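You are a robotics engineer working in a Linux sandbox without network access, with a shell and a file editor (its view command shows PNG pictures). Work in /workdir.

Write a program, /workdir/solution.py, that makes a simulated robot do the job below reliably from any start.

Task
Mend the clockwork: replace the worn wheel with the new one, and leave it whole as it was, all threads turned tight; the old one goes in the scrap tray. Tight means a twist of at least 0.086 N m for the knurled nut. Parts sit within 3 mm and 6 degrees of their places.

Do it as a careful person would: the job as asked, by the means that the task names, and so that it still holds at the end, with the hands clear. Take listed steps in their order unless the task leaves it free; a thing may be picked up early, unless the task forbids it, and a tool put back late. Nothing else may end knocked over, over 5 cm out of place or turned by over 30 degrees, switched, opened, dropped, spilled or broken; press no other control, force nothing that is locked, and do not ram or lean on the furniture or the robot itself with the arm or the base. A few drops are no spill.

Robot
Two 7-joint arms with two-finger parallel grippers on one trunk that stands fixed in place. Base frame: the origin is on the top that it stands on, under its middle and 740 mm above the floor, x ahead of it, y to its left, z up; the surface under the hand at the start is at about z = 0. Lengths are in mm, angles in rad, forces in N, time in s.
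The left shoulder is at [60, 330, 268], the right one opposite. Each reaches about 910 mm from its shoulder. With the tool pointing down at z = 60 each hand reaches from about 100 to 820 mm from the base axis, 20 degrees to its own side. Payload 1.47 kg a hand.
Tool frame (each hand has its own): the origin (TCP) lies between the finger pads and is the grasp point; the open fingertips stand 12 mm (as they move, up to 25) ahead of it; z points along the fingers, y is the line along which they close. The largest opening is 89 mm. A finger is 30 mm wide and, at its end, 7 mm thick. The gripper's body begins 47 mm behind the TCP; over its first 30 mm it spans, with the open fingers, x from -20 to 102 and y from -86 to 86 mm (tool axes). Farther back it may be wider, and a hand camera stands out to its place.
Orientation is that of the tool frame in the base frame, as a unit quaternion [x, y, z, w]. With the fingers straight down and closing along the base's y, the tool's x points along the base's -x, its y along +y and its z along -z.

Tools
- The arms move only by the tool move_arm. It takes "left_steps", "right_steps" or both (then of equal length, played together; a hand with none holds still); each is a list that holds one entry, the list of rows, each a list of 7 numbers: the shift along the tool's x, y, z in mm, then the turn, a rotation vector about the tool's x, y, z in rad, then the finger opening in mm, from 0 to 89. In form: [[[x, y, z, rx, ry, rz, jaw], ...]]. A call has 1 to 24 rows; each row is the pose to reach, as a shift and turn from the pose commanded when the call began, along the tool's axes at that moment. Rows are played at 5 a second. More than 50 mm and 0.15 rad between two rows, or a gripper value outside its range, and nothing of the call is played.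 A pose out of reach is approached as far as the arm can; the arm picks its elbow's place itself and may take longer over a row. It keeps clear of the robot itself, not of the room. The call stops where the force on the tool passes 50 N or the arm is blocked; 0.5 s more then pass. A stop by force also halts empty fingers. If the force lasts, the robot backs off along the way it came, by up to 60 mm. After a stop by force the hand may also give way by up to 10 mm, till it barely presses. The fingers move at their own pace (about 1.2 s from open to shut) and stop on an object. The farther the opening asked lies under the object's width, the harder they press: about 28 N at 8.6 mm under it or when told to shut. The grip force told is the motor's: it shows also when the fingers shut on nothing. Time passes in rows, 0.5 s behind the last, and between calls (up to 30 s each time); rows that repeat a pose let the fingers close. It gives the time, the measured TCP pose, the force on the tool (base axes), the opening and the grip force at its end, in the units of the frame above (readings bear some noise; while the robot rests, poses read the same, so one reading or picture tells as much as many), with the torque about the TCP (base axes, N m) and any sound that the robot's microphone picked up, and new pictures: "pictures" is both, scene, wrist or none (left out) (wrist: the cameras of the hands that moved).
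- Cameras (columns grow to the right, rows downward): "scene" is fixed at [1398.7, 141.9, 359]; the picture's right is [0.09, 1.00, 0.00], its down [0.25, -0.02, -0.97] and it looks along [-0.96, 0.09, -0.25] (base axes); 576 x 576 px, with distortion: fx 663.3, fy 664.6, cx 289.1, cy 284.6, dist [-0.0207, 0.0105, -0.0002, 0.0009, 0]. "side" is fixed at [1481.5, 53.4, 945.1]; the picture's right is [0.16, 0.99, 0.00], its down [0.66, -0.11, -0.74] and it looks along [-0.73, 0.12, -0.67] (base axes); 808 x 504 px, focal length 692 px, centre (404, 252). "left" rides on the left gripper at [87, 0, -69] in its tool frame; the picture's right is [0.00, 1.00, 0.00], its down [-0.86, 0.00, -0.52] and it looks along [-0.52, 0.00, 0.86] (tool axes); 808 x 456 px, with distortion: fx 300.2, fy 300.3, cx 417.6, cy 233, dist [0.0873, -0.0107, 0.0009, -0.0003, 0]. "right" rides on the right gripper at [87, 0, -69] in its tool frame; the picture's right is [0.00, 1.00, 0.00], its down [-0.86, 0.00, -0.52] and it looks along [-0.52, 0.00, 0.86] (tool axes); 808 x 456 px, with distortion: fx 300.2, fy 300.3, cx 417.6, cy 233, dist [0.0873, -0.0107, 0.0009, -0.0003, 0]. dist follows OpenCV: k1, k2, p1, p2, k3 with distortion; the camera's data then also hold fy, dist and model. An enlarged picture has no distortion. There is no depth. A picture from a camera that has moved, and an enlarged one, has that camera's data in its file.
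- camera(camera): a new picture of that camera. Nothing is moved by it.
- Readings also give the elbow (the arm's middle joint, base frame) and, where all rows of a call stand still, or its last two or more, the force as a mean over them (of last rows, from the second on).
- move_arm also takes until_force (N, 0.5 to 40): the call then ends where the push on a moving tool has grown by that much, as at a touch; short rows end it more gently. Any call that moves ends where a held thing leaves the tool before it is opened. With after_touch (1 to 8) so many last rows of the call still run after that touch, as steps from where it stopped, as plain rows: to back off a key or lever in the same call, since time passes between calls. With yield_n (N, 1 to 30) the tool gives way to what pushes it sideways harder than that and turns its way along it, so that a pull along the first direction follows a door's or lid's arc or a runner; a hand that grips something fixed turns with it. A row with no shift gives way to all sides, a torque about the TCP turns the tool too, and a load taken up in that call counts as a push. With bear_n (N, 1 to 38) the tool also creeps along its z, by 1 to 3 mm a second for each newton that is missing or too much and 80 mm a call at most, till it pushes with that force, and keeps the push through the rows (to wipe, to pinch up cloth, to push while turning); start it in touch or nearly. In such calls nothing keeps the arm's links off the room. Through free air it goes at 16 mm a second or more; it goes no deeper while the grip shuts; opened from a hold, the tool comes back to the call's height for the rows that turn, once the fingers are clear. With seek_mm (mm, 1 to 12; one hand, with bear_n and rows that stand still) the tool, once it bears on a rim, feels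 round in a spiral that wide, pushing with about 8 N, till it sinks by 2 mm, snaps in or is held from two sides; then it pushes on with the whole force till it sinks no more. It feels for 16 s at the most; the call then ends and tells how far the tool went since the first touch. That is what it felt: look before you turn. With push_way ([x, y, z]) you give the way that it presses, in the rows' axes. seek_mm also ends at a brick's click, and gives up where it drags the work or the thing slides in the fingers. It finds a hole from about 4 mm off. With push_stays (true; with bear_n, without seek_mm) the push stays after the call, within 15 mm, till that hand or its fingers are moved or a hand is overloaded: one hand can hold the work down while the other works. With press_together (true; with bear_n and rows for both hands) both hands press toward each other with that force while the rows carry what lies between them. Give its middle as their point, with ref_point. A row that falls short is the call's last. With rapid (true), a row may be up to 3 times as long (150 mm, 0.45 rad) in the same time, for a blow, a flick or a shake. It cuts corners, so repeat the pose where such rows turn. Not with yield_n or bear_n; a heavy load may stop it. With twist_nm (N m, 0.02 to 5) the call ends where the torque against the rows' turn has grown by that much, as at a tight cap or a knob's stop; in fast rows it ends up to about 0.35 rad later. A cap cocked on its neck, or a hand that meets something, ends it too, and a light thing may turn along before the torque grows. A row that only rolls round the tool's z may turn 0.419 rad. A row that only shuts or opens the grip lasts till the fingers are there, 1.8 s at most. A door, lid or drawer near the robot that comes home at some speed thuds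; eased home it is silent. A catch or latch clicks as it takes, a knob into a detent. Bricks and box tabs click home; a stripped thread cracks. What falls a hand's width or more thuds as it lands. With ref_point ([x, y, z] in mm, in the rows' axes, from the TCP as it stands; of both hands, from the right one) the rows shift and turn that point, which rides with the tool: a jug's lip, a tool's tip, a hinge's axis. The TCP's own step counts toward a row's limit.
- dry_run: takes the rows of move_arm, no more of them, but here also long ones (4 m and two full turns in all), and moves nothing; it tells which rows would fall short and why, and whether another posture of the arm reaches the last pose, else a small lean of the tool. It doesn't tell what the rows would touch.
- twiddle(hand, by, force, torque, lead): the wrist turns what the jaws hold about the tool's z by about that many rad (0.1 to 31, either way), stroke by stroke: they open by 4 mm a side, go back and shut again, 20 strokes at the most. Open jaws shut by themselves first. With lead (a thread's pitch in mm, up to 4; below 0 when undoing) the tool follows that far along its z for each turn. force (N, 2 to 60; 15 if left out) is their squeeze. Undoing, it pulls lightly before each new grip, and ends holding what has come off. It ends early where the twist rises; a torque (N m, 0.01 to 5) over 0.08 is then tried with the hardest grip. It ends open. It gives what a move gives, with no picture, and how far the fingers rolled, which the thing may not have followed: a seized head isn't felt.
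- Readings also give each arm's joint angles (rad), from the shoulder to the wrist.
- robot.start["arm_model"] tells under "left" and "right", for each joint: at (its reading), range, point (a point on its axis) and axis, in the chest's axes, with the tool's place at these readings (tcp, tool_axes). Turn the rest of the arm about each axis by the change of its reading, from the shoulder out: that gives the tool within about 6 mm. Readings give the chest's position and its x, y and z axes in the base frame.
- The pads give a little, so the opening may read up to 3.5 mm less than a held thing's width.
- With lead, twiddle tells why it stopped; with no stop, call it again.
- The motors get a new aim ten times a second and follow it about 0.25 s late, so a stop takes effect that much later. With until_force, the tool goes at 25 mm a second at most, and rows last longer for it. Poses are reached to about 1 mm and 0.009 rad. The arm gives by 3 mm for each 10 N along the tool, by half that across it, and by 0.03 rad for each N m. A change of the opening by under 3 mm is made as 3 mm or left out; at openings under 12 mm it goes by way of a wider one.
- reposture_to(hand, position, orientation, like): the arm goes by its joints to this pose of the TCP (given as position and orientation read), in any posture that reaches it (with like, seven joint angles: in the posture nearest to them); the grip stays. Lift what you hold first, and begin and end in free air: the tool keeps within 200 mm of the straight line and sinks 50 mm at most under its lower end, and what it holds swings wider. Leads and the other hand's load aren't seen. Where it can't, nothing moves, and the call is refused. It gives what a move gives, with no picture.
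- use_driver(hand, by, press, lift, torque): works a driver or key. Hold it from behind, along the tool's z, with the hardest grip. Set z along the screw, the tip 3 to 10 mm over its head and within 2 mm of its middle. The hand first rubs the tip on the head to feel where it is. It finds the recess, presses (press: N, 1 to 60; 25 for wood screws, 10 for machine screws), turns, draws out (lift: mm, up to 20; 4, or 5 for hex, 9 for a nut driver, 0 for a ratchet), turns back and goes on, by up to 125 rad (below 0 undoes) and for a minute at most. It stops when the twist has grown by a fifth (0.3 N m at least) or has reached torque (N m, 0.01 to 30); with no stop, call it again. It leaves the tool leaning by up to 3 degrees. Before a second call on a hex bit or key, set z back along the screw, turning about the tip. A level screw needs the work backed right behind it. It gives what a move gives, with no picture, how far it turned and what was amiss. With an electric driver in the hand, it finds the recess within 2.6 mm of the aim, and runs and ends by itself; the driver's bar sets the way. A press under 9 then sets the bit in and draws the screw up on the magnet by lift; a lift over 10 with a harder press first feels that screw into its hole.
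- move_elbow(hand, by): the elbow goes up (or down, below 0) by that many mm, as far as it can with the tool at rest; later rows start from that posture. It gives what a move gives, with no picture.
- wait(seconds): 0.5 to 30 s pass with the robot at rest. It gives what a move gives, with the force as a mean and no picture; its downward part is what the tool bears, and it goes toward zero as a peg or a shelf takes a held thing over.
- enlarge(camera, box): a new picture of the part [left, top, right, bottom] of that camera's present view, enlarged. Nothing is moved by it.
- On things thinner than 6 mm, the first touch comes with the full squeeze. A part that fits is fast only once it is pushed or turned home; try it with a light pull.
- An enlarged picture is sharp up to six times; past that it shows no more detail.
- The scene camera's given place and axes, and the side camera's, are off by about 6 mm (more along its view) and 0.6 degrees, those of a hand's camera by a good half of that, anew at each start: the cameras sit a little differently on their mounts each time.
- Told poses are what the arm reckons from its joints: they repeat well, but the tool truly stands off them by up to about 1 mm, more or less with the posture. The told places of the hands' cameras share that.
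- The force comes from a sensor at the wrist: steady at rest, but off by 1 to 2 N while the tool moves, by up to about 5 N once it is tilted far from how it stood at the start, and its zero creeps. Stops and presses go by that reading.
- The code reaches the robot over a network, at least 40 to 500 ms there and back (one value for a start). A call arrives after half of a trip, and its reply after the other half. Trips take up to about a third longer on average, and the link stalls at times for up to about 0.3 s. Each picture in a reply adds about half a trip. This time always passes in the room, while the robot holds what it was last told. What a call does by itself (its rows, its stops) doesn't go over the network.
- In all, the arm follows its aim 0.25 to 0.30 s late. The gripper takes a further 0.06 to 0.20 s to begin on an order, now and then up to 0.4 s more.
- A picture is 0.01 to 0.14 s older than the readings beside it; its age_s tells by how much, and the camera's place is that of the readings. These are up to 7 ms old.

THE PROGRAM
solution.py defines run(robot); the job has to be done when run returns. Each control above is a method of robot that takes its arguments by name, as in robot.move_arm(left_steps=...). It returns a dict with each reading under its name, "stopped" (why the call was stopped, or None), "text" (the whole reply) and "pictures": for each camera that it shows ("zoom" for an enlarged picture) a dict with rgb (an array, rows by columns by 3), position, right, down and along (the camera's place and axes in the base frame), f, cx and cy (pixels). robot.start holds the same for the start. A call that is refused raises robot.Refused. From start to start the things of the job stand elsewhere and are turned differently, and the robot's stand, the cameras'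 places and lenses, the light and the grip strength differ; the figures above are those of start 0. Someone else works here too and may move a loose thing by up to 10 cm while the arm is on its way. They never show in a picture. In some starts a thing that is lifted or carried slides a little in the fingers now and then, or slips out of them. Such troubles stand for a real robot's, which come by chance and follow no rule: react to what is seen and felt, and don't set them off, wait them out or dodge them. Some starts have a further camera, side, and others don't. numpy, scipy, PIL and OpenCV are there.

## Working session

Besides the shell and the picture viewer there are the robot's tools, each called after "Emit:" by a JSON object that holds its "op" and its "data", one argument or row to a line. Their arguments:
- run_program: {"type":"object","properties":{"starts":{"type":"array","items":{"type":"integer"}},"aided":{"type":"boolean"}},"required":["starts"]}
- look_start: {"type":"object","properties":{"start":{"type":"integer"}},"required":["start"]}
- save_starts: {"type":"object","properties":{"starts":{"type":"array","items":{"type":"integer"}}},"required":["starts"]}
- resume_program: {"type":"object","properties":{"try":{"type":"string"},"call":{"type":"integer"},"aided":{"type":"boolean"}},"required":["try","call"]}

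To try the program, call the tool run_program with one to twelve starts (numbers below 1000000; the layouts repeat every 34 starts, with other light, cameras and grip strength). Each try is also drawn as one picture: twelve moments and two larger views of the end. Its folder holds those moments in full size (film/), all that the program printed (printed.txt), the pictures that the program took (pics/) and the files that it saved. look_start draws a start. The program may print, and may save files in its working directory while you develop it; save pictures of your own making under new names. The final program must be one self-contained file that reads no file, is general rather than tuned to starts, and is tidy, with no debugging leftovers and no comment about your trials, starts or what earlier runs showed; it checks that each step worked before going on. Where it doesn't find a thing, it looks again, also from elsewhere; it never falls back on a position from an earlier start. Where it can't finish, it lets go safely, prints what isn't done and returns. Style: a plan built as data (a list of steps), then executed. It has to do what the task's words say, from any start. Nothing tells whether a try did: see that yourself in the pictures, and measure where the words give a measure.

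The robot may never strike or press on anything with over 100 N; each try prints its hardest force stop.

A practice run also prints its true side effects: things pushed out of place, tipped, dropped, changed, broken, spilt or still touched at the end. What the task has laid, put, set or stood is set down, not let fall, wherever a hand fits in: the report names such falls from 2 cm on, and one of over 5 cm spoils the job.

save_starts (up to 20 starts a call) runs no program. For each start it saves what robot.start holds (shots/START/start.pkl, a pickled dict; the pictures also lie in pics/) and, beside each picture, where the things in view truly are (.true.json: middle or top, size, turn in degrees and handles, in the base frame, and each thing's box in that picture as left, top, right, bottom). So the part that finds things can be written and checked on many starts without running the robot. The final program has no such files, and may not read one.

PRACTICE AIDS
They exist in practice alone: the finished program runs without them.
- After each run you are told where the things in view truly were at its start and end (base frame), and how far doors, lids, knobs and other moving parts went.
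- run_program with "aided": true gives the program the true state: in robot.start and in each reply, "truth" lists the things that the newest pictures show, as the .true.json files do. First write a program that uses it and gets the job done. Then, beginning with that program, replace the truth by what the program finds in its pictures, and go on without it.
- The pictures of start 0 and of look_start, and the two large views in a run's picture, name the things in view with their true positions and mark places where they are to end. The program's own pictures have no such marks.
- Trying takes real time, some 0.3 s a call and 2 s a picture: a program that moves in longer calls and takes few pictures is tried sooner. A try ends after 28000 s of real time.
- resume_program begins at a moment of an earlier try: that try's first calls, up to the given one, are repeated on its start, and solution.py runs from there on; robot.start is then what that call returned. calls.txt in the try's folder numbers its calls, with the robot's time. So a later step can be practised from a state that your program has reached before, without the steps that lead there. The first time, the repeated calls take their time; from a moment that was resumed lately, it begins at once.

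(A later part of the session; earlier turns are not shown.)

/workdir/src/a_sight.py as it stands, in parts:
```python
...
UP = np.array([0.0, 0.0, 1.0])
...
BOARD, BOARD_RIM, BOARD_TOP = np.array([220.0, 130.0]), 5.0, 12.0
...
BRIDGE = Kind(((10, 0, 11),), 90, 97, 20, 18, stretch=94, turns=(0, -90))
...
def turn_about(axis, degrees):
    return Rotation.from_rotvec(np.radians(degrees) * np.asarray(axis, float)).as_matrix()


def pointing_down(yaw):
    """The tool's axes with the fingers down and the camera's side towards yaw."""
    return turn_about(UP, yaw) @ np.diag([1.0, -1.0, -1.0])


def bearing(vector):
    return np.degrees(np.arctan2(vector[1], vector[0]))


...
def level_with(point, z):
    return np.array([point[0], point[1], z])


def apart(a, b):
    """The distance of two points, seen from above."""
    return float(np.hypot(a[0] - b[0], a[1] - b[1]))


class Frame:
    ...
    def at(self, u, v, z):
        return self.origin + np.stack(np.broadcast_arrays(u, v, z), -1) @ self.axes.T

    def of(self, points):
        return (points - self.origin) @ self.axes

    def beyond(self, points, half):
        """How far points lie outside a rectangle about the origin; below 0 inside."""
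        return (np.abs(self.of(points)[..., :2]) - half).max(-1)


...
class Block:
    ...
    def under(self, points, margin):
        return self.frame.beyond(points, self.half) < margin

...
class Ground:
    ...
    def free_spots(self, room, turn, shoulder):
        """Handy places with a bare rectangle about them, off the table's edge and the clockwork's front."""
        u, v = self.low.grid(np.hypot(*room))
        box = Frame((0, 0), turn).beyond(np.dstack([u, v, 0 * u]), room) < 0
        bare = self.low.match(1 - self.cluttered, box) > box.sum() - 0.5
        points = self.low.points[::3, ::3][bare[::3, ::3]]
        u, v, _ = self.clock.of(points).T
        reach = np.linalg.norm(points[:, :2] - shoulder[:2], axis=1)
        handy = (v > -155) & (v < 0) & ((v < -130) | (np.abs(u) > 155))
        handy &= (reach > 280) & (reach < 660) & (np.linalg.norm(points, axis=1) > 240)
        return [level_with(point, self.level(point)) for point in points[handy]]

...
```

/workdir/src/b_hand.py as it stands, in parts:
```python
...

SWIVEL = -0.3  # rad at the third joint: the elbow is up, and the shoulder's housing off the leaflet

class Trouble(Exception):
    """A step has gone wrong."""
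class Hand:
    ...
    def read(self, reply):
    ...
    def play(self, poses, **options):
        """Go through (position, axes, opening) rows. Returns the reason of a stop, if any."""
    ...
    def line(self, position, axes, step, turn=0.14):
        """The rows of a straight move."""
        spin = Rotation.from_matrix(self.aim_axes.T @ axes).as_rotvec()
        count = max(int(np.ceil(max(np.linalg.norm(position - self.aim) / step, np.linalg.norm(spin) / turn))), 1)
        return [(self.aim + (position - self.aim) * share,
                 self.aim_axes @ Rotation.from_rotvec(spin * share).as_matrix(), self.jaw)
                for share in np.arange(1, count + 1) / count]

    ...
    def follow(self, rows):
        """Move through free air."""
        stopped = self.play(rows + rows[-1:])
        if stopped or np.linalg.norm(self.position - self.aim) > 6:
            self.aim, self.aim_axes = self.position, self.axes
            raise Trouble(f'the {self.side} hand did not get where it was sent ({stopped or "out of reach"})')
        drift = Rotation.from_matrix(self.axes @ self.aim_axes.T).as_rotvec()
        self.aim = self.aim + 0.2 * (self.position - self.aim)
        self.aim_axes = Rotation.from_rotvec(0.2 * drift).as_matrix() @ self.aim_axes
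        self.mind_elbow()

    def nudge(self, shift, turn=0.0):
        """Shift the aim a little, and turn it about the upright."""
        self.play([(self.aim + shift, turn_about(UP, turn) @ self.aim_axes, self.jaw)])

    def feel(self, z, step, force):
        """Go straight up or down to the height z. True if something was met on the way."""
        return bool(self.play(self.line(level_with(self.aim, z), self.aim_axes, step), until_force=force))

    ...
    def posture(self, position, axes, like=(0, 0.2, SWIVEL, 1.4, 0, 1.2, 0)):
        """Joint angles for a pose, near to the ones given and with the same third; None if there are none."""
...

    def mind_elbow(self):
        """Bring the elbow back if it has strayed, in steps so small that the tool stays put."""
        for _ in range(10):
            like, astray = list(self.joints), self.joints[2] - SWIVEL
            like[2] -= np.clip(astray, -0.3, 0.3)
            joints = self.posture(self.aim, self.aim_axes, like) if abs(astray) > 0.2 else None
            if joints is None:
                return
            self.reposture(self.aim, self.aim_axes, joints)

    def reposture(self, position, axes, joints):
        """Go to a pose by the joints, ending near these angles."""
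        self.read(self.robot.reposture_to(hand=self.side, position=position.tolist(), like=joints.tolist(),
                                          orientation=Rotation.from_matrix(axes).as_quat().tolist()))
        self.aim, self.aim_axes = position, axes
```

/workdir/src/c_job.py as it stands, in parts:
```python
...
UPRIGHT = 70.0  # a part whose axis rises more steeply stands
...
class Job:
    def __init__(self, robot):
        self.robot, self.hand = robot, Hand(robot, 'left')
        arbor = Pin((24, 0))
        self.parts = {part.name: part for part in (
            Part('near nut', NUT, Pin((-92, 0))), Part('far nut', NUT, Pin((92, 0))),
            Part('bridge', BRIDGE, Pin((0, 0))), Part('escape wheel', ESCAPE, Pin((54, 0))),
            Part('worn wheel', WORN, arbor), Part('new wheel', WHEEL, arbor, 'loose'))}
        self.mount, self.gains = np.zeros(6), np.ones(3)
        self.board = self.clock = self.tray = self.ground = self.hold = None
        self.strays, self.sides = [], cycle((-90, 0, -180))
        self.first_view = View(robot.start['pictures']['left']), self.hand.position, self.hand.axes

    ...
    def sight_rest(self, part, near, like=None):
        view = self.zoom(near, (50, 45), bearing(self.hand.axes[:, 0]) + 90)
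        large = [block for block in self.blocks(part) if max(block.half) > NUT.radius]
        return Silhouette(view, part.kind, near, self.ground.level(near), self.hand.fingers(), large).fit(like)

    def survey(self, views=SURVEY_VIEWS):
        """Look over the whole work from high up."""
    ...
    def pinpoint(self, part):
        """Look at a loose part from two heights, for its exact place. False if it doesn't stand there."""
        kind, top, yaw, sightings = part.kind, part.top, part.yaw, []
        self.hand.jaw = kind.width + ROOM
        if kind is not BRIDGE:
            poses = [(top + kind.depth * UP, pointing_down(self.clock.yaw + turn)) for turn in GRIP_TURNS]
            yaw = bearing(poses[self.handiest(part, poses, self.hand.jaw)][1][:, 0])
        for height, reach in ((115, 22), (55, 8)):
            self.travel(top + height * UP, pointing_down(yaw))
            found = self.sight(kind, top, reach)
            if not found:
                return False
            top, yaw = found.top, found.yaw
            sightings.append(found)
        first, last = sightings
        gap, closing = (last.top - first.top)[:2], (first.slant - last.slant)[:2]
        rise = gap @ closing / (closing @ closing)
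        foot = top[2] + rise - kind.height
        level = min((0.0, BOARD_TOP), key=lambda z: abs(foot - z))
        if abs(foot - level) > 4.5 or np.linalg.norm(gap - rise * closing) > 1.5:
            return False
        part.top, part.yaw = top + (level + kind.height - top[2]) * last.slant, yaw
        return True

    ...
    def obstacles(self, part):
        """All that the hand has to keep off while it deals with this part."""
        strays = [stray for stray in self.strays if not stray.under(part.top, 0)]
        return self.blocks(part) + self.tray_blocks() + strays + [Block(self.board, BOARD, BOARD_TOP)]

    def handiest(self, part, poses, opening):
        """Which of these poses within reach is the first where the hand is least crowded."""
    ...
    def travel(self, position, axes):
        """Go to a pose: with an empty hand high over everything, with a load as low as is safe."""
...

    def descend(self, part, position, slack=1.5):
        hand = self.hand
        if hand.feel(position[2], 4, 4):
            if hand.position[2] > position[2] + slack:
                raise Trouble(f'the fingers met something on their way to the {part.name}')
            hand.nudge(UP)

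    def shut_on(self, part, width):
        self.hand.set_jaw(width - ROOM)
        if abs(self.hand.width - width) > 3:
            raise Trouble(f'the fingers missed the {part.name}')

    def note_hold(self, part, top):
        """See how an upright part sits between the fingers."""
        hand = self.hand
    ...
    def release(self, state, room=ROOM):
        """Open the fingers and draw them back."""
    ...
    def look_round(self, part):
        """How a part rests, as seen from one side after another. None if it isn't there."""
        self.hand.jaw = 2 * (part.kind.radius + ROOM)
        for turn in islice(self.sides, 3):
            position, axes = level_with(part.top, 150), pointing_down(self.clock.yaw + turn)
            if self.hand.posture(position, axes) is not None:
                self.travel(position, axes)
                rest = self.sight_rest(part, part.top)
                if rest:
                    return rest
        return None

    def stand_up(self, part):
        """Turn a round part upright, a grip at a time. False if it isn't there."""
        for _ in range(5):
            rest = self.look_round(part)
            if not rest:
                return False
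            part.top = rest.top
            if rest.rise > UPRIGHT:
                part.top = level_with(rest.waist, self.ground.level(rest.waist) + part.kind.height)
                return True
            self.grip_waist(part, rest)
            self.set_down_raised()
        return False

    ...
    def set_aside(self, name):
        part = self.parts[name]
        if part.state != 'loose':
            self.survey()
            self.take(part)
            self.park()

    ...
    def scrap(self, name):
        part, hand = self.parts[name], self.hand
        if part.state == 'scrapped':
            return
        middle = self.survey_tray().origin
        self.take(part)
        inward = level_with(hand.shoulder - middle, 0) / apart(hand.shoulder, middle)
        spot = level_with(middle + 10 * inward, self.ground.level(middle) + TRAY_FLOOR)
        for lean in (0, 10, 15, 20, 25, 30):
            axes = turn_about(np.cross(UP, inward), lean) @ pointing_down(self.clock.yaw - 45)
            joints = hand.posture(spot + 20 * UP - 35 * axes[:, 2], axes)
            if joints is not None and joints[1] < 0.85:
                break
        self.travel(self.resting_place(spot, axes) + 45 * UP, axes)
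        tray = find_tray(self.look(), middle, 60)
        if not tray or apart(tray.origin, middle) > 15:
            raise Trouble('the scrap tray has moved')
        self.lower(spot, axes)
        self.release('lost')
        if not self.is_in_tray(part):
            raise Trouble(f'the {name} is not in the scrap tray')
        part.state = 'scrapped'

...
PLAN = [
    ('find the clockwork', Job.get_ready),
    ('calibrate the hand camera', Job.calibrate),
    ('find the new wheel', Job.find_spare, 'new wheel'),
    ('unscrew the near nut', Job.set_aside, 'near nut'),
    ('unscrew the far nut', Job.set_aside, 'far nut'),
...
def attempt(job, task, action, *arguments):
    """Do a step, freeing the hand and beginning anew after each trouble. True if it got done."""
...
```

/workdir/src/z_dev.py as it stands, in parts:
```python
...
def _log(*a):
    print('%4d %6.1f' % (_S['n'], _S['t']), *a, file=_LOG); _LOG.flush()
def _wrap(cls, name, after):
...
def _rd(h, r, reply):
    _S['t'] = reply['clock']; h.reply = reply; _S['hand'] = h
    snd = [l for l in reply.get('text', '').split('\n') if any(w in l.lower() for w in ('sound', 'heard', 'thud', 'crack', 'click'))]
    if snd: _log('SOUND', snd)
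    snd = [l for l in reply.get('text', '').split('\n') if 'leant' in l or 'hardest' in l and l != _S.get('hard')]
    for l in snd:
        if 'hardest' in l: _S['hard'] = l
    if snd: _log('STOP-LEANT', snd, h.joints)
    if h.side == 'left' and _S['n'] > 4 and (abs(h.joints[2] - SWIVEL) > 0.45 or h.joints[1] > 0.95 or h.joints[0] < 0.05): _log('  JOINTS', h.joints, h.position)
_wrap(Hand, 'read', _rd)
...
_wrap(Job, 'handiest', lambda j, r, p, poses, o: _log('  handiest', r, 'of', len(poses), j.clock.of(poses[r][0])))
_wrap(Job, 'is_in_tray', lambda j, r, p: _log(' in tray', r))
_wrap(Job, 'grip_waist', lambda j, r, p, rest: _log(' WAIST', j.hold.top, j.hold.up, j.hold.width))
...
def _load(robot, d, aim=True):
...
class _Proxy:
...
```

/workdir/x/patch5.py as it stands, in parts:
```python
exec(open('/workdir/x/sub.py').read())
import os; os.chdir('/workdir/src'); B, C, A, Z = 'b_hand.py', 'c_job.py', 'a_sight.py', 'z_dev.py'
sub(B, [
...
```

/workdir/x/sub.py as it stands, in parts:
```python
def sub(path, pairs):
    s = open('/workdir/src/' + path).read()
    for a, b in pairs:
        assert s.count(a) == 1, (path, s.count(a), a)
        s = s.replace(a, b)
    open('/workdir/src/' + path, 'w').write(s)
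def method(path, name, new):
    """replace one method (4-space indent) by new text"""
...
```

View /workdir/v/a.png

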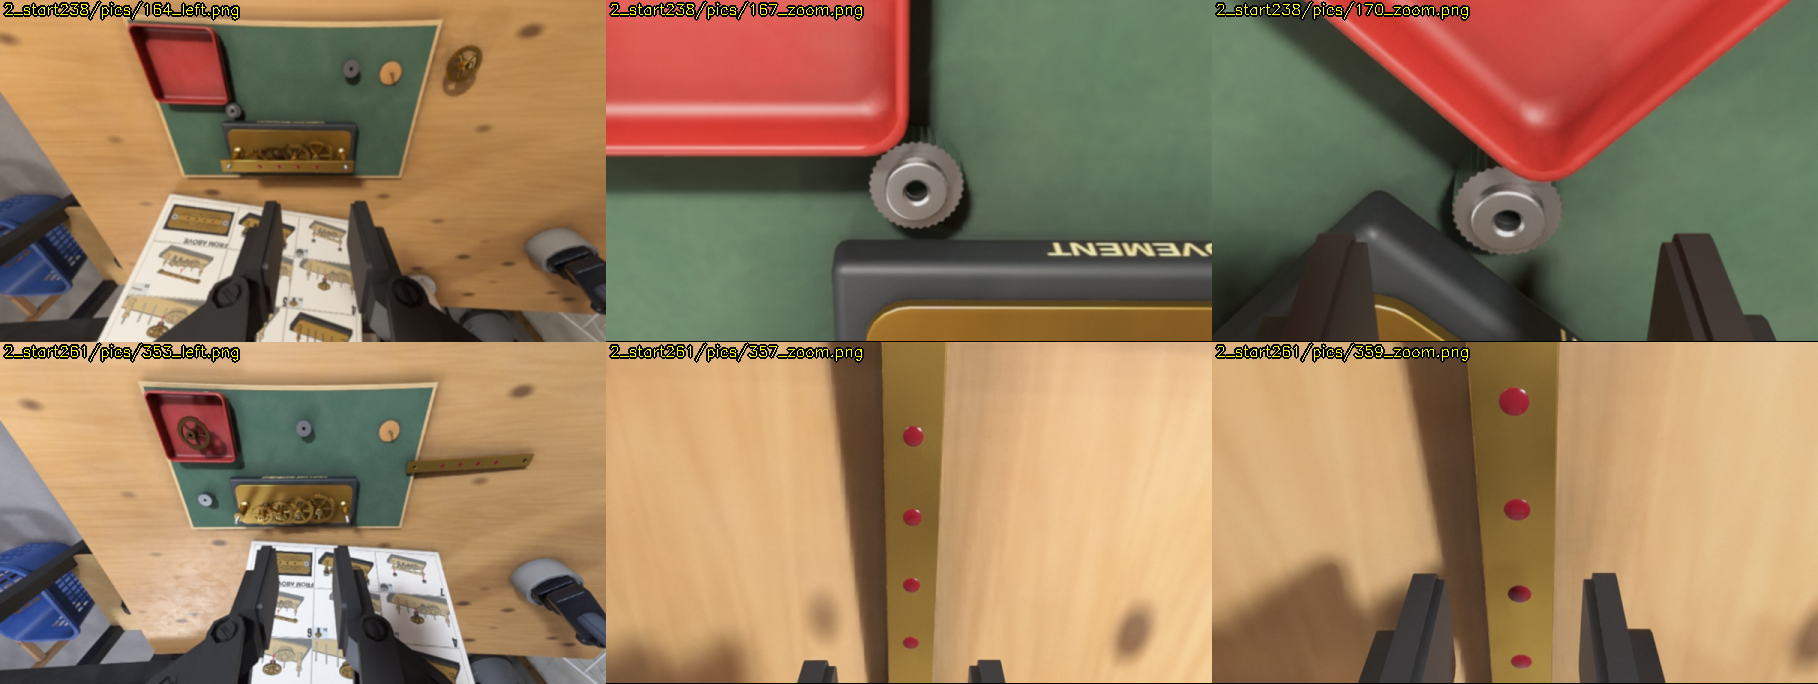

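```bash
cd /workdir && cat > x/patch6.py <<'E'
exec(open('/workdir/x/sub.py').read())
B, C, A, Z = 'b_hand.py', 'c_job.py', 'a_sight.py', 'z_dev.py'
sub(B, [("SWIVEL = -0.3 ", "SWIVEL = -0.45 ")])
method(B, 'mind_elbow', '''
    def mind_elbow(self):
        """Bring the elbow back if it has strayed, in steps so small that the tool stays put."""
        while not -0.3 < self.joints[2] - SWIVEL < 0.15:
            like, astray = list(self.joints), self.joints[2] - SWIVEL
            like[2] -= np.clip(astray, -0.3, 0.3)
            joints = self.posture(self.aim, self.aim_axes, like)
            if joints is not None:
                self.reposture(self.aim, self.aim_axes, joints)
            if abs(self.joints[2] - SWIVEL) > abs(astray) - 0.05:
                return
''')
sub(C, [
('''        level = min((0.0, BOARD_TOP), key=lambda z: abs(foot - z))
''', '''        level = min((0.0, BOARD_TOP), key=lambda z: abs(foot - z))
        if kind is BRIDGE and abs(foot - level) > 2.5:  # one end may be propped up
            level = np.clip(foot, 0, 2 * BOARD_TOP)
'''),
("self.strays, self.sides = [], cycle((-90, 0, -180))", "self.strays, self.baulks, self.sides = [], [], cycle((-90, 0, -180))"),
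('''            part.top = rest.top
            if rest.rise > UPRIGHT:
                part.top = level_with(rest.waist, self.ground.level(rest.waist) + part.kind.height)
                return True
''', '''            part.top = level_with(rest.waist, self.ground.level(rest.waist) + part.kind.height)
            if rest.rise > UPRIGHT:
                return True
'''),
("rest = self.sight_rest(part, part.top)\n", "rest = self.sight_rest(part, part.top - part.kind.waist * UP)\n"),
("joints[1] < 0.85", "joints[1] < 0.9"),
('''    def stand_up(self, part):''', '''    def push_clear(self, part):
        """Push a part that the fingers can't get round towards open ground, with their shut tips."""
        hand, level, behind = self.hand, self.ground.level(part.top), part.kind.radius + 22
        walls = [block for block in self.obstacles(part) if block.top > level]
        steps, rooms = np.c_[np.linspace(-behind - 15, 50, 14)], np.r_[[15] * 13, 30 + part.kind.radius]

        def crowding(axes):
            lane = part.top + steps * axes[:, 0]
            gaps = [block.frame.beyond(lane, block.half) for block in walls]
            return np.maximum(rooms - gaps, 0).sum() + 10 * max(-200 - self.clock.of(lane[-1])[1], 0)

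        axes = min((pointing_down(self.clock.yaw + turn) for turn in range(0, 360, 15)), key=crowding)
        start, way = level_with(part.top - behind * axes[:, 0], level + 28), axes[:, 0]
        if self.clock.of(start + way)[1] > self.clock.of(start)[1]:
            axes = turn_about(UP, 180) @ axes
        self.release('lost')
        hand.jaw, part.state = 5, 'lost'
        self.travel(start + 40 * UP, axes)
        if hand.feel(start[2], 4, 4):
            hand.nudge(2 * UP)
        hand.play(hand.line(hand.aim + 60 * way, axes, 5), until_force=4)
        hand.nudge(-5 * way)

    def stand_up(self, part):'''),
])
method(C, 'descend', '''
    def descend(self, part, position, slack=1.5):
        """Lower the open fingers about a part. One that baulks them twice is pushed clear."""
        hand = self.hand
        if not hand.feel(position[2], 4, 4):
            return
        if hand.position[2] < position[2] + slack:
            return hand.nudge(UP)
        again = any(apart(part.top, place) < 10 for place in self.baulks)
        self.baulks.append(part.top)
        if again and part.state != 'seated' and part.kind is not BRIDGE:
            self.push_clear(part)
        raise Trouble(f'the fingers met something on their way to the {part.name}')
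''')
sub(Z, [("abs(h.joints[2] - SWIVEL) > 0.45 or h.joints[1] > 0.95 or h.joints[0] < 0.05", "not -1.1 < h.joints[2] < 0.3 or h.joints[1] > 1.0 or h.joints[0] < -0.1"),
("_wrap(Job, 'is_in_tray'", "_wrap(Job, 'push_clear', lambda j, r, p: _log(' PUSHED', j.clock.of(p.top), j.clock.of(j.hand.position), j.hand.force))\n_wrap(Job, 'is_in_tray'")])
E
python3 x/patch6.py && cat > x/e5.py <<'E'
def run(robot):
    j = _load(_Proxy(robot), _D[0], False)
    part = j.parts['far nut']; part.state = 'lost'; part.pin.seen, part.pin.held = np.array([91.81, -0.45]), np.array([91.36, -0.25])
    part.top = j.clock.at(92, 0, 106)
    j.ground = None
    def step(job):
        if job.ground is None:
            job.survey(); raise Trouble('go: on')
        job.set_aside('far nut')
    attempt(j, 'far nut', step)
    attempt(j, *PLAN[-1])
E
./tb.sh x/e5.py runs/032_start238/state_4.pkl
```

```text
(no output)
```

Emit:
{"op": "resume_program", "data": {
  "try": "032_start238",
  "call": 125
}}

```text
start 238: the program ran to its end; ended at 703 s after 208 calls; force stops 0; side effects: none; picture: runs/033_start238/film.png
truly, at the start (base frame, mm): barrel wheel middle [573.0, 212.0, 50.0], turned 45.0 degrees; six spoke wheel middle [598.0, 238.0, 53.0], turned 45.0 degrees; escape wheel middle [643.0, 282.0, 60.0], turned 45.0 degrees; new wheel middle [518.0, -35.0, 21.0], turned -85.0 degrees; movement bridge middle [605.0, 244.0, 85.0], turned 45.0 degrees; knurled nut middle [539.0, 179.0, 98.0], turned 45.0 degrees; knurled nut middle [670.0, 309.0, 98.0], turned 45.0 degrees; worn wheel middle [621.0, 261.0, 57.0], turned 45.0 degrees; scrap tray top [803.0, 258.0, 16.0], turned 45.0 degrees; clock leaflet middle [479.0, 473.0, 133.0], turned 34.0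 degrees; green project board middle [647.0, 202.0, 16.0], turned 45.0 degrees; clockwork middle [605.0, 244.0, 55.0], turned 45.0 degrees
truly, at the end (base frame, mm): barrel wheel middle [572.0, 212.0, 50.0], turned 45.0 degrees; six spoke wheel middle [598.0, 237.0, 53.0], turned 45.0 degrees; escape wheel middle [642.0, 281.0, 60.0], turned 45.0 degrees; new wheel middle [518.0, -35.0, 21.0], turned -85.0 degrees; movement bridge middle [604.0, 243.0, 85.0], turned 45.0 degrees; knurled nut middle [631.0, 82.0, 20.0], turned 97.0 degrees; knurled nut middle [719.0, 261.0, 20.0], turned -9.0 degrees; worn wheel middle [621.0, 260.0, 57.0], turned 45.0 degrees; scrap tray top [803.0, 258.0, 16.0], turned 45.0 degrees; clockwork middle [604.0, 243.0, 55.0], turned 45.0 degrees; green project board middle [647.0, 201.0, 16.0], turned 45.0 degrees; scrap tray middle [803.0, 258.0, 23.0], turned 45.0 degrees; clock leaflet middle [479.0, 473.0, 133.0], turned 34.0 degrees
far nut: go: on
far nut: the fingers met something on their way to the far nut
far nut: the fingers met something on their way to the far nut
far nut: the fingers met something on their way to the far nut
far nut: the fingers met something on their way to the far nut
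far nut: the fingers met something on their way to the far nut
far nut: the fingers met something on their way to the far nut
far nut: the fingers met something on their way to the far nut
far nut: the fingers met something on their way to the far nut
far nut: the fingers met something on their way to the far nut
```

```bash
cd /workdir && grep -v "rings\|strays\|ELBOW\|clock \[" runs/033*/log.txt | cut -c1-200 | head -70
```

```text
   0  291.8 STEP far nut
   4  298.3 TROUBLE far nut: go: on p [642.2 150.6 340. ] e [ 0.2  -0.22  0.12] F [0.3 0.1 0.1] Tz 0.01 w 13.2
   8  306.2   sight None
   8  306.2  onpin far nut None
  10  310.8   places far nut [array([ 95.43, -68.96])]
  12  316.4   rest (array([ 92.64, -69.48,  18.25]), -45, -90)
  12  316.4   handiest 0 of 2 [ 98.99 -75.85  35.25]
  15  321.0   rest (array([ 92.72, -69.27,  18.25]), -45, -90)
  17  324.7   feel to 40.0 True p [728.6 260.3  55.9] e [ 0.34 -0.17  0.  ] F [ 0.  -0.2  1.5] Tz 0.02 w 45.2
  17  324.7 TROUBLE far nut: the fingers met something on their way to the far nut p [728.6 260.3  55.9] e [ 0.34 -0.17  0.  ] F [ 0.  -0.2  1.5] Tz 0.02 w 45.2
  22  331.6   sight None
  22  331.6  onpin far nut None
  24  336.0   places far nut [array([ 95.53, -69.01])]
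  26  342.8   rest (array([ 93.27, -69.15,  18.25]), -45, -90)
  26  342.8   handiest 0 of 2 [ 99.63 -75.52  35.25]
  29  347.5   rest (array([ 93.06, -69.22,  18.25]), -45, -90)
  31  351.1   feel to 40.0 True p [728.9 260.8  55.9] e [0.4  0.14 0.  ] F [ 0.6 -0.2  1. ] Tz 0.02 w 45.2
  36  363.0   feel to 40.0 False p [736.9 291.1  39.8] e [ 0.36  0.7  -0.2 ] F [1.8 2.1 1.3] Tz -0.02 w 5.0
  38  365.2   nudge [ 2.5   4.33 -0.  ] 0 p [739.9 294.9  40. ] e [ 0.47 -0.51  0.  ] F [0.6 0.2 0.3] Tz 0.01 w 5.0
  38  365.2  PUSHED [ 93.27 -69.15  28.  ] [131.7  -59.47  40.  ] [0.6 0.2 0.3]
  38  365.2 TROUBLE far nut: the fingers met something on their way to the far nut p [739.9 294.9  40. ] e [ 0.47 -0.51  0.  ] F [0.6 0.2 0.3] Tz 0.01 w 5.0
  46  378.5   sight None
  46  378.5  onpin far nut None
  48  382.8   places far nut [array([ 95.95, -69.15])]
  51  391.1   rest (array([ 92.6 , -69.18,  18.25]), -45, -90)
  51  391.1   handiest 0 of 2 [ 98.96 -75.55  35.25]
  55  399.4   rest (array([ 92.87, -69.54,  18.25]), -45, -90)
  57  403.1   feel to 40.0 True p [728.8 259.9  56.1] e [ 0.34 -0.31  0.  ] F [0.2 0.3 1. ] Tz 0.02 w 44.9
  62  414.9   feel to 40.0 False p [736.5 291.4  41.6] e [0.56 1.79 1.6 ] F [2.3 2.6 1.7] Tz -0.04 w 5.3
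  64  417.1   nudge [ 2.5   4.33 -0.  ] 0 p [739.8 294.8  40.5] e [ 0.31 -0.99  0.5 ] F [0.7 0.3 0.2] Tz 0.0 w 5.6
  64  417.1  PUSHED [ 92.6  -69.18  28.  ] [131.72 -59.48  40.5 ] [0.7 0.3 0.2]
  64  417.1 TROUBLE far nut: the fingers met something on their way to the far nut p [739.8 294.8  40.5] e [ 0.31 -0.99  0.5 ] F [0.7 0.3 0.2] Tz 0.0 w 5.6
  72  430.4   sight None
  72  430.4  onpin far nut None
  74  434.7   places far nut [array([ 95.94, -69.09])]
  76  440.5   rest (array([ 92.9 , -69.48,  18.25]), -45, -90)
  76  440.5   handiest 0 of 2 [ 99.25 -75.85  35.25]
  79  445.0   rest (array([ 92.86, -69.14,  18.25]), -45, -90)
  81  448.6   feel to 40.0 True p [727.8 259.9  56. ] e [-0.31 -0.59  0.  ] F [0.4 0.6 1.1] Tz 0.03 w 45.5
  86  460.5   feel to 40.0 False p [736.5 291.1  40.4] e [0.18 1.4  0.4 ] F [2.4 2.5 1.3] Tz -0.02 w 5.0
  88  462.6   nudge [ 2.5   4.33 -0.  ] 0 p [739.7 294.7  40.3] e [ 0.25 -0.44  0.3 ] F [0.6 0.4 0.2] Tz 0.01 w 5.0
  88  462.6  PUSHED [ 92.9  -69.48  28.  ] [131.63 -59.54  40.3 ] [0.6 0.4 0.2]
  88  462.6 TROUBLE far nut: the fingers met something on their way to the far nut p [739.7 294.7  40.3] e [ 0.25 -0.44  0.3 ] F [0.6 0.4 0.2] Tz 0.01 w 5.0
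  95  474.9   sight None
  95  474.9  onpin far nut None
  97  479.4   places far nut [array([ 96.05, -68.69])]
  99  486.0   rest (array([ 93.35, -69.  ,  18.25]), -45, -90)
  99  486.0   handiest 0 of 2 [ 99.71 -75.36  35.25]
 102  490.6   rest (array([ 93.51, -69.21,  18.25]), -45, -90)
 104  494.2   feel to 40.0 True p [728.8 260.3  56. ] e [ 0.32 -0.31  0.  ] F [0.2 0.7 0.9] Tz 0.02 w 44.9
 109  506.1   feel to 40.0 False p [736.5 290.9  40.1] e [0.27 0.84 0.1 ] F [2.7 2.4 0.7] Tz -0.03 w 4.0
 111  508.3   nudge [ 2.5   4.33 -0.  ] 0 p [739.6 294.4  40.6] e [ 0.45 -0.72  0.6 ] F [0.5 1.  0.3] Tz 0.0 w 4.0
 111  508.3  PUSHED [ 93.35 -69.    28.  ] [131.62 -59.52  40.6 ] [0.5 1.  0.3]
 111  508.3 TROUBLE far nut: the fingers met something on their way to the far nut p [739.6 294.4  40.6] e [ 0.45 -0.72  0.6 ] F [0.5 1.  0.3] Tz 0.0 w 4.0
 119  521.6   sight None
 119  521.6  onpin far nut None
 121  526.0   places far nut [array([ 96.4, -68.7])]
 124  534.0   rest (array([ 93.1 , -68.68,  18.25]), -45, -90)
 124  534.0   handiest 0 of 2 [ 99.47 -75.04  35.25]
 127  541.1   rest (array([ 93.57, -68.78,  18.25]), -45, -90)
 128  542.5   JOINTS [0.515, 1.004, -0.712, 1.164, 0.637, 1.187, -0.188] [728.9 260.9  74.9]
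 129  544.6   JOINTS [0.51, 1.026, -0.695, 1.173, 0.642, 1.154, -0.19] [728.8 260.3  55.9]
 129  544.6   feel to 40.0 True p [728.8 260.3  55.9] e [ 0.43 -0.27  0.  ] F [0.6 0.5 1. ] Tz 0.03 w 45.2
 133  555.6   feel to 40.0 True p [736.3 290.8  40.7] e [0.29 1.09 0.  ] F [1.5 1.9 1.2] Tz 0.0 w 4.0
 134  556.6   nudge [0. 0. 2.] 0 p [736.7 290.2  42.5] e [ 0.69  0.49 -0.2 ] F [ 1.6  2.4 -0.4] Tz -0.01 w 4.0
 136  558.7   nudge [ 2.51  4.33 -0.  ] 0 p [739.3 294.1  43.1] e [ 0.38 -0.64  0.4 ] F [ 0.9  0.6 -0.1] Tz 0.01 w 4.0
 136  558.7  PUSHED [ 93.1  -68.68  28.  ] [131.35 -59.12  43.1 ] [ 0.9  0.6 -0.1]
 136  558.7 TROUBLE far nut: the fingers met something on their way to the far nut p [739.3 294.1  43.1] e [ 0.38 -0.64  0.4 ] F [ 0.9  0.6 -0.1] Tz 0.01 w 4.0
 143  571.0   sight None
 143  571.0  onpin far nut None
```

```bash
cd /workdir && cat > x/patch7.py <<'E'
exec(open('/workdir/x/sub.py').read())
B, C, A, Z = 'b_hand.py', 'c_job.py', 'a_sight.py', 'z_dev.py'
method(C, 'push_clear', '''
    def push_clear(self, part):
        """Push a part that the fingers can't get round towards open ground, with their shut tips."""
        hand, clock, radius = self.hand, self.clock, part.kind.radius
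        centre = level_with(part.top, self.ground.level(part.top) + 6)
        walls = [block for block in self.obstacles(part) if block.top > centre[2]]
        ways = [clock.axes @ turn_about(UP, turn)[:, 0] for turn in range(0, 360, 10)]
        ways = [way for way in ways if clock.of(centre + 50 * way)[1] > -200
                and not any(block.under(centre + 40 * way, radius + 8) for block in walls)]
        choices = [(way, turn_about(clock.axes[:, 0], lean) @ pointing_down(bearing(way) + turn))
                   for lean in (0, 22) for way in ways for turn in (0, 90, 180, 270)]
        poses = [(centre - (radius + 20) * way - 25 * axes[:, 2], axes) for way, axes in choices]
        index = self.handiest(part, poses, 0)
        (way, axes), (start, _) = choices[index], poses[index]
        self.release('lost')
        hand.jaw, part.state = 3, 'lost'
        self.travel(start + 40 * UP, axes)
        if hand.feel(start[2], 4, 3):
            hand.nudge(2 * UP)
        hand.play(hand.line(hand.aim + 55 * way, axes, 5), until_force=3)
        hand.nudge(-5 * way)
''')
sub(A, [("reach < 660", "reach < 680")])
E
python3 x/patch7.py && ./tb.sh x/e5.py runs/032_start238/state_4.pkl
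```

```text
(no output)
```

Emit:
{"op": "resume_program", "data": {
  "try": "032_start238",
  "call": 125
}}

```text
start 238: the program ran to its end; ended at 653 s after 191 calls; force stops 0; side effects: none; picture: runs/034_start238/film.png
truly, at the start (base frame, mm): barrel wheel middle [573.0, 212.0, 50.0], turned 45.0 degrees; six spoke wheel middle [598.0, 238.0, 53.0], turned 45.0 degrees; escape wheel middle [643.0, 282.0, 60.0], turned 45.0 degrees; new wheel middle [518.0, -35.0, 21.0], turned -85.0 degrees; movement bridge middle [605.0, 244.0, 85.0], turned 45.0 degrees; knurled nut middle [539.0, 179.0, 98.0], turned 45.0 degrees; knurled nut middle [670.0, 309.0, 98.0], turned 45.0 degrees; worn wheel middle [621.0, 261.0, 57.0], turned 45.0 degrees; scrap tray top [803.0, 258.0, 16.0], turned 45.0 degrees; clock leaflet middle [479.0, 473.0, 133.0], turned 34.0 degrees; green project board middle [647.0, 202.0, 16.0], turned 45.0 degrees; clockwork middle [605.0, 244.0, 55.0], turned 45.0 degrees
truly, at the end (base frame, mm): barrel wheel middle [573.0, 212.0, 50.0], turned 45.0 degrees; six spoke wheel middle [598.0, 238.0, 53.0], turned 45.0 degrees; escape wheel middle [643.0, 282.0, 60.0], turned 45.0 degrees; new wheel middle [518.0, -35.0, 21.0], turned -85.0 degrees; movement bridge middle [605.0, 244.0, 85.0], turned 45.0 degrees; knurled nut middle [631.0, 82.0, 20.0], turned 97.0 degrees; knurled nut middle [719.0, 261.0, 20.0], turned -9.0 degrees; worn wheel middle [622.0, 261.0, 57.0], turned 45.0 degrees; scrap tray top [803.0, 257.0, 16.0], turned 47.0 degrees; clockwork middle [605.0, 244.0, 55.0], turned 45.0 degrees; green project board middle [647.0, 202.0, 16.0], turned 45.0 degrees; scrap tray middle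 [803.0, 257.0, 23.0], turned 47.0 degrees; clock leaflet middle [479.0, 473.0, 133.0], turned 34.0 degrees
far nut: go: on
far nut: the fingers met something on their way to the far nut
far nut: the fingers met something on their way to the far nut
far nut: the fingers met something on their way to the far nut
far nut: the fingers met something on their way to the far nut
far nut: the fingers met something on their way to the far nut
far nut: the fingers met something on their way to the far nut
far nut: the fingers met something on their way to the far nut
far nut: the fingers met something on their way to the far nut
far nut: the fingers met something on their way to the far nut
```

```bash
cd /workdir && grep -v "rings\|strays\|ELBOW\|clock \[\|sight None\|onpin" runs/034*/log.txt | cut -c1-170 | sed -n 10,60p
```

```text
  26  342.0   rest (array([ 92.91, -69.07,  18.25]), -45, -90)
  26  342.0   handiest 0 of 2 [ 99.27 -75.44  35.25]
  29  346.6   rest (array([ 93.22, -69.59,  18.25]), -45, -90)
  31  350.2   feel to 40.0 True p [728.8 260.5  56.3] e [ 0.03 -0.05  0.  ] F [0.3 0.1 1.1] Tz 0.01 w 45.2
  31  350.2   handiest 5 of 40 [122.98 -58.13  43.  ]
  35  358.1   feel to 43.0 True p [732.6 289.9  57. ] e [-0.1   0.34  0.  ] F [-0.1  0.1  1.2] Tz 0.01 w 2.6
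  36  359.0   nudge [0. 0. 2.] 0 p [732.7 289.9  59.4] e [0.   0.34 0.4 ] F [0.6 0.1 0.3] Tz 0.0 w 2.6
  38  363.2   nudge [ 2.11  4.53 -0.  ] 0 p [711.8 244.4  58.9] e [ 0.21  0.16 -0.1 ] F [0.6 0.2 0.3] Tz 0.0 w 2.6
  38  363.2  PUSHED [ 92.91 -69.07  28.  ] [ 76.16 -75.36  58.9 ] [0.6 0.2 0.3]
  38  363.2 TROUBLE far nut: the fingers met something on their way to the far nut p [711.8 244.4  58.9] e [ 0.21  0.16 -0.1 ] F [0.6 0.2 0.3] Tz 0.0 w 2.6
  45  374.8   places far nut [array([ 95.28, -69.03])]
  48  383.1   rest (array([ 92.39, -69.03,  18.25]), -45, -90)
  48  383.1   handiest 0 of 2 [ 98.75 -75.41  35.25]
  51  390.2   rest (array([ 92.68, -69.53,  18.25]), -45, -90)
  53  393.8   JOINTS [0.499, 1.021, -0.675, 1.173, 0.625, 1.15, -0.183] [728.6 260.2  56. ]
  53  393.8   feel to 40.0 True p [728.6 260.2  56. ] e [ 0.02 -0.14  0.  ] F [0.9 0.4 1.1] Tz 0.01 w 44.9
  53  393.8   handiest 5 of 40 [122.46 -58.09  43.  ]
  57  401.8   feel to 43.0 True p [732.6 290.   57.2] e [0.19 0.42 0.  ] F [0.5 0.3 1.2] Tz 0.01 w 3.6
  58  402.7   nudge [0. 0. 2.] 0 p [732.7 289.9  59.3] e [0.29 0.32 0.1 ] F [0.6 0.3 0.6] Tz 0.01 w 3.6
  60  406.7   nudge [ 2.11  4.53 -0.  ] 0 p [711.2 244.2  58.9] e [-0.14 -0.04 -0.3 ] F [0.7 0.3 0.4] Tz 0.0 w 3.6
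  60  406.7  PUSHED [ 92.39 -69.03  28.  ] [ 75.34 -74.99  58.9 ] [0.7 0.3 0.4]
  60  406.7 TROUBLE far nut: the fingers met something on their way to the far nut p [711.2 244.2  58.9] e [-0.14 -0.04 -0.3 ] F [0.7 0.3 0.4] Tz 0.0 w 3.6
  68  419.7   places far nut [array([ 95.73, -68.86])]
  70  425.3   rest (array([ 92.77, -69.36,  18.25]), -45, -90)
  70  425.3   handiest 0 of 2 [ 99.13 -75.72  35.25]
  73  429.9   rest (array([ 92.93, -69.42,  18.25]), -45, -90)
  75  433.5   feel to 40.0 True p [728.4 260.5  56.1] e [-0.08  0.09  0.  ] F [0.4 0.1 1.3] Tz 0.03 w 44.6
  75  433.5   handiest 5 of 40 [122.84 -58.41  43.  ]
  79  441.3   feel to 43.0 True p [733.2 289.3  57.5] e [ 0.32 -0.17  0.  ] F [1.  0.5 1.3] Tz 0.01 w 2.6
  80  442.3   nudge [0. 0. 2.] 0 p [733.1 289.1  59.4] e [ 0.22 -0.37 -0.1 ] F [0.7 0.3 0.5] Tz 0.0 w 3.3
  82  446.4   nudge [ 2.11  4.53 -0.  ] 0 p [711.8 244.1  59.1] e [ 0.02 -0.04 -0.4 ] F [0.8 0.4 0.3] Tz 0.0 w 3.3
  82  446.4  PUSHED [ 92.77 -69.36  28.  ] [ 75.96 -75.51  59.1 ] [0.8 0.4 0.3]
  82  446.4 TROUBLE far nut: the fingers met something on their way to the far nut p [711.8 244.1  59.1] e [ 0.02 -0.04 -0.4 ] F [0.8 0.4 0.3] Tz 0.0 w 3.3
  89  458.1   places far nut [array([ 95.5 , -68.94])]
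  91  464.9   rest (array([ 92.82, -69.05,  18.25]), -45, -90)
  91  464.9   handiest 0 of 2 [ 99.18 -75.42  35.25]
  94  469.5   rest (array([ 93.02, -69.34,  18.25]), -45, -90)
  96  473.1   feel to 40.0 True p [728.9 259.9  55.9] e [ 0.29 -0.8   0.  ] F [0.3 0.5 0.9] Tz 0.02 w 45.2
  96  473.1   handiest 5 of 40 [122.89 -58.1   43.  ]
 100  480.8   feel to 43.0 True p [733.2 289.3  57.4] e [ 0.38 -0.51 -0.  ] F [0.2 0.6 1.3] Tz 0.01 w 2.0
 101  481.8   nudge [0. 0. 2.] 0 p [733.1 289.6  59.4] e [ 0.28 -0.21 -0.  ] F [0.6 0.6 0.3] Tz 0.01 w 2.0
 103  485.9   nudge [ 2.11  4.53 -0.  ] 0 p [712.  244.4  59.5] e [ 0.25 -0.07  0.1 ] F [0.2 0.4 0.4] Tz 0.02 w 2.0
 103  485.9  PUSHED [ 92.82 -69.05  28.  ] [ 76.11 -75.46  59.5 ] [0.2 0.4 0.4]
 103  485.9 TROUBLE far nut: the fingers met something on their way to the far nut p [712.  244.4  59.5] e [ 0.25 -0.07  0.1 ] F [0.2 0.4 0.4] Tz 0.02 w 2.0
 110  497.5   places far nut [array([ 95.36, -68.85])]
 113  505.5   rest (array([ 92.37, -68.99,  18.25]), -45, -90)
 113  505.5   handiest 0 of 2 [ 98.73 -75.36  35.25]
 116  512.5   rest (array([ 92.59, -69.14,  18.25]), -45, -90)
 118  516.3   JOINTS [0.503, 1.023, -0.682, 1.173, 0.632, 1.152, -0.187] [728.5 260.8  55.9]
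 118  516.3   feel to 40.0 True p [728.5 260.8  55.9] e [0.25 0.33 0.  ] F [0.4 0.8 0.9] Tz 0.02 w 45.2
 118  516.3   handiest 5 of 40 [122.44 -58.04  43.  ]
```

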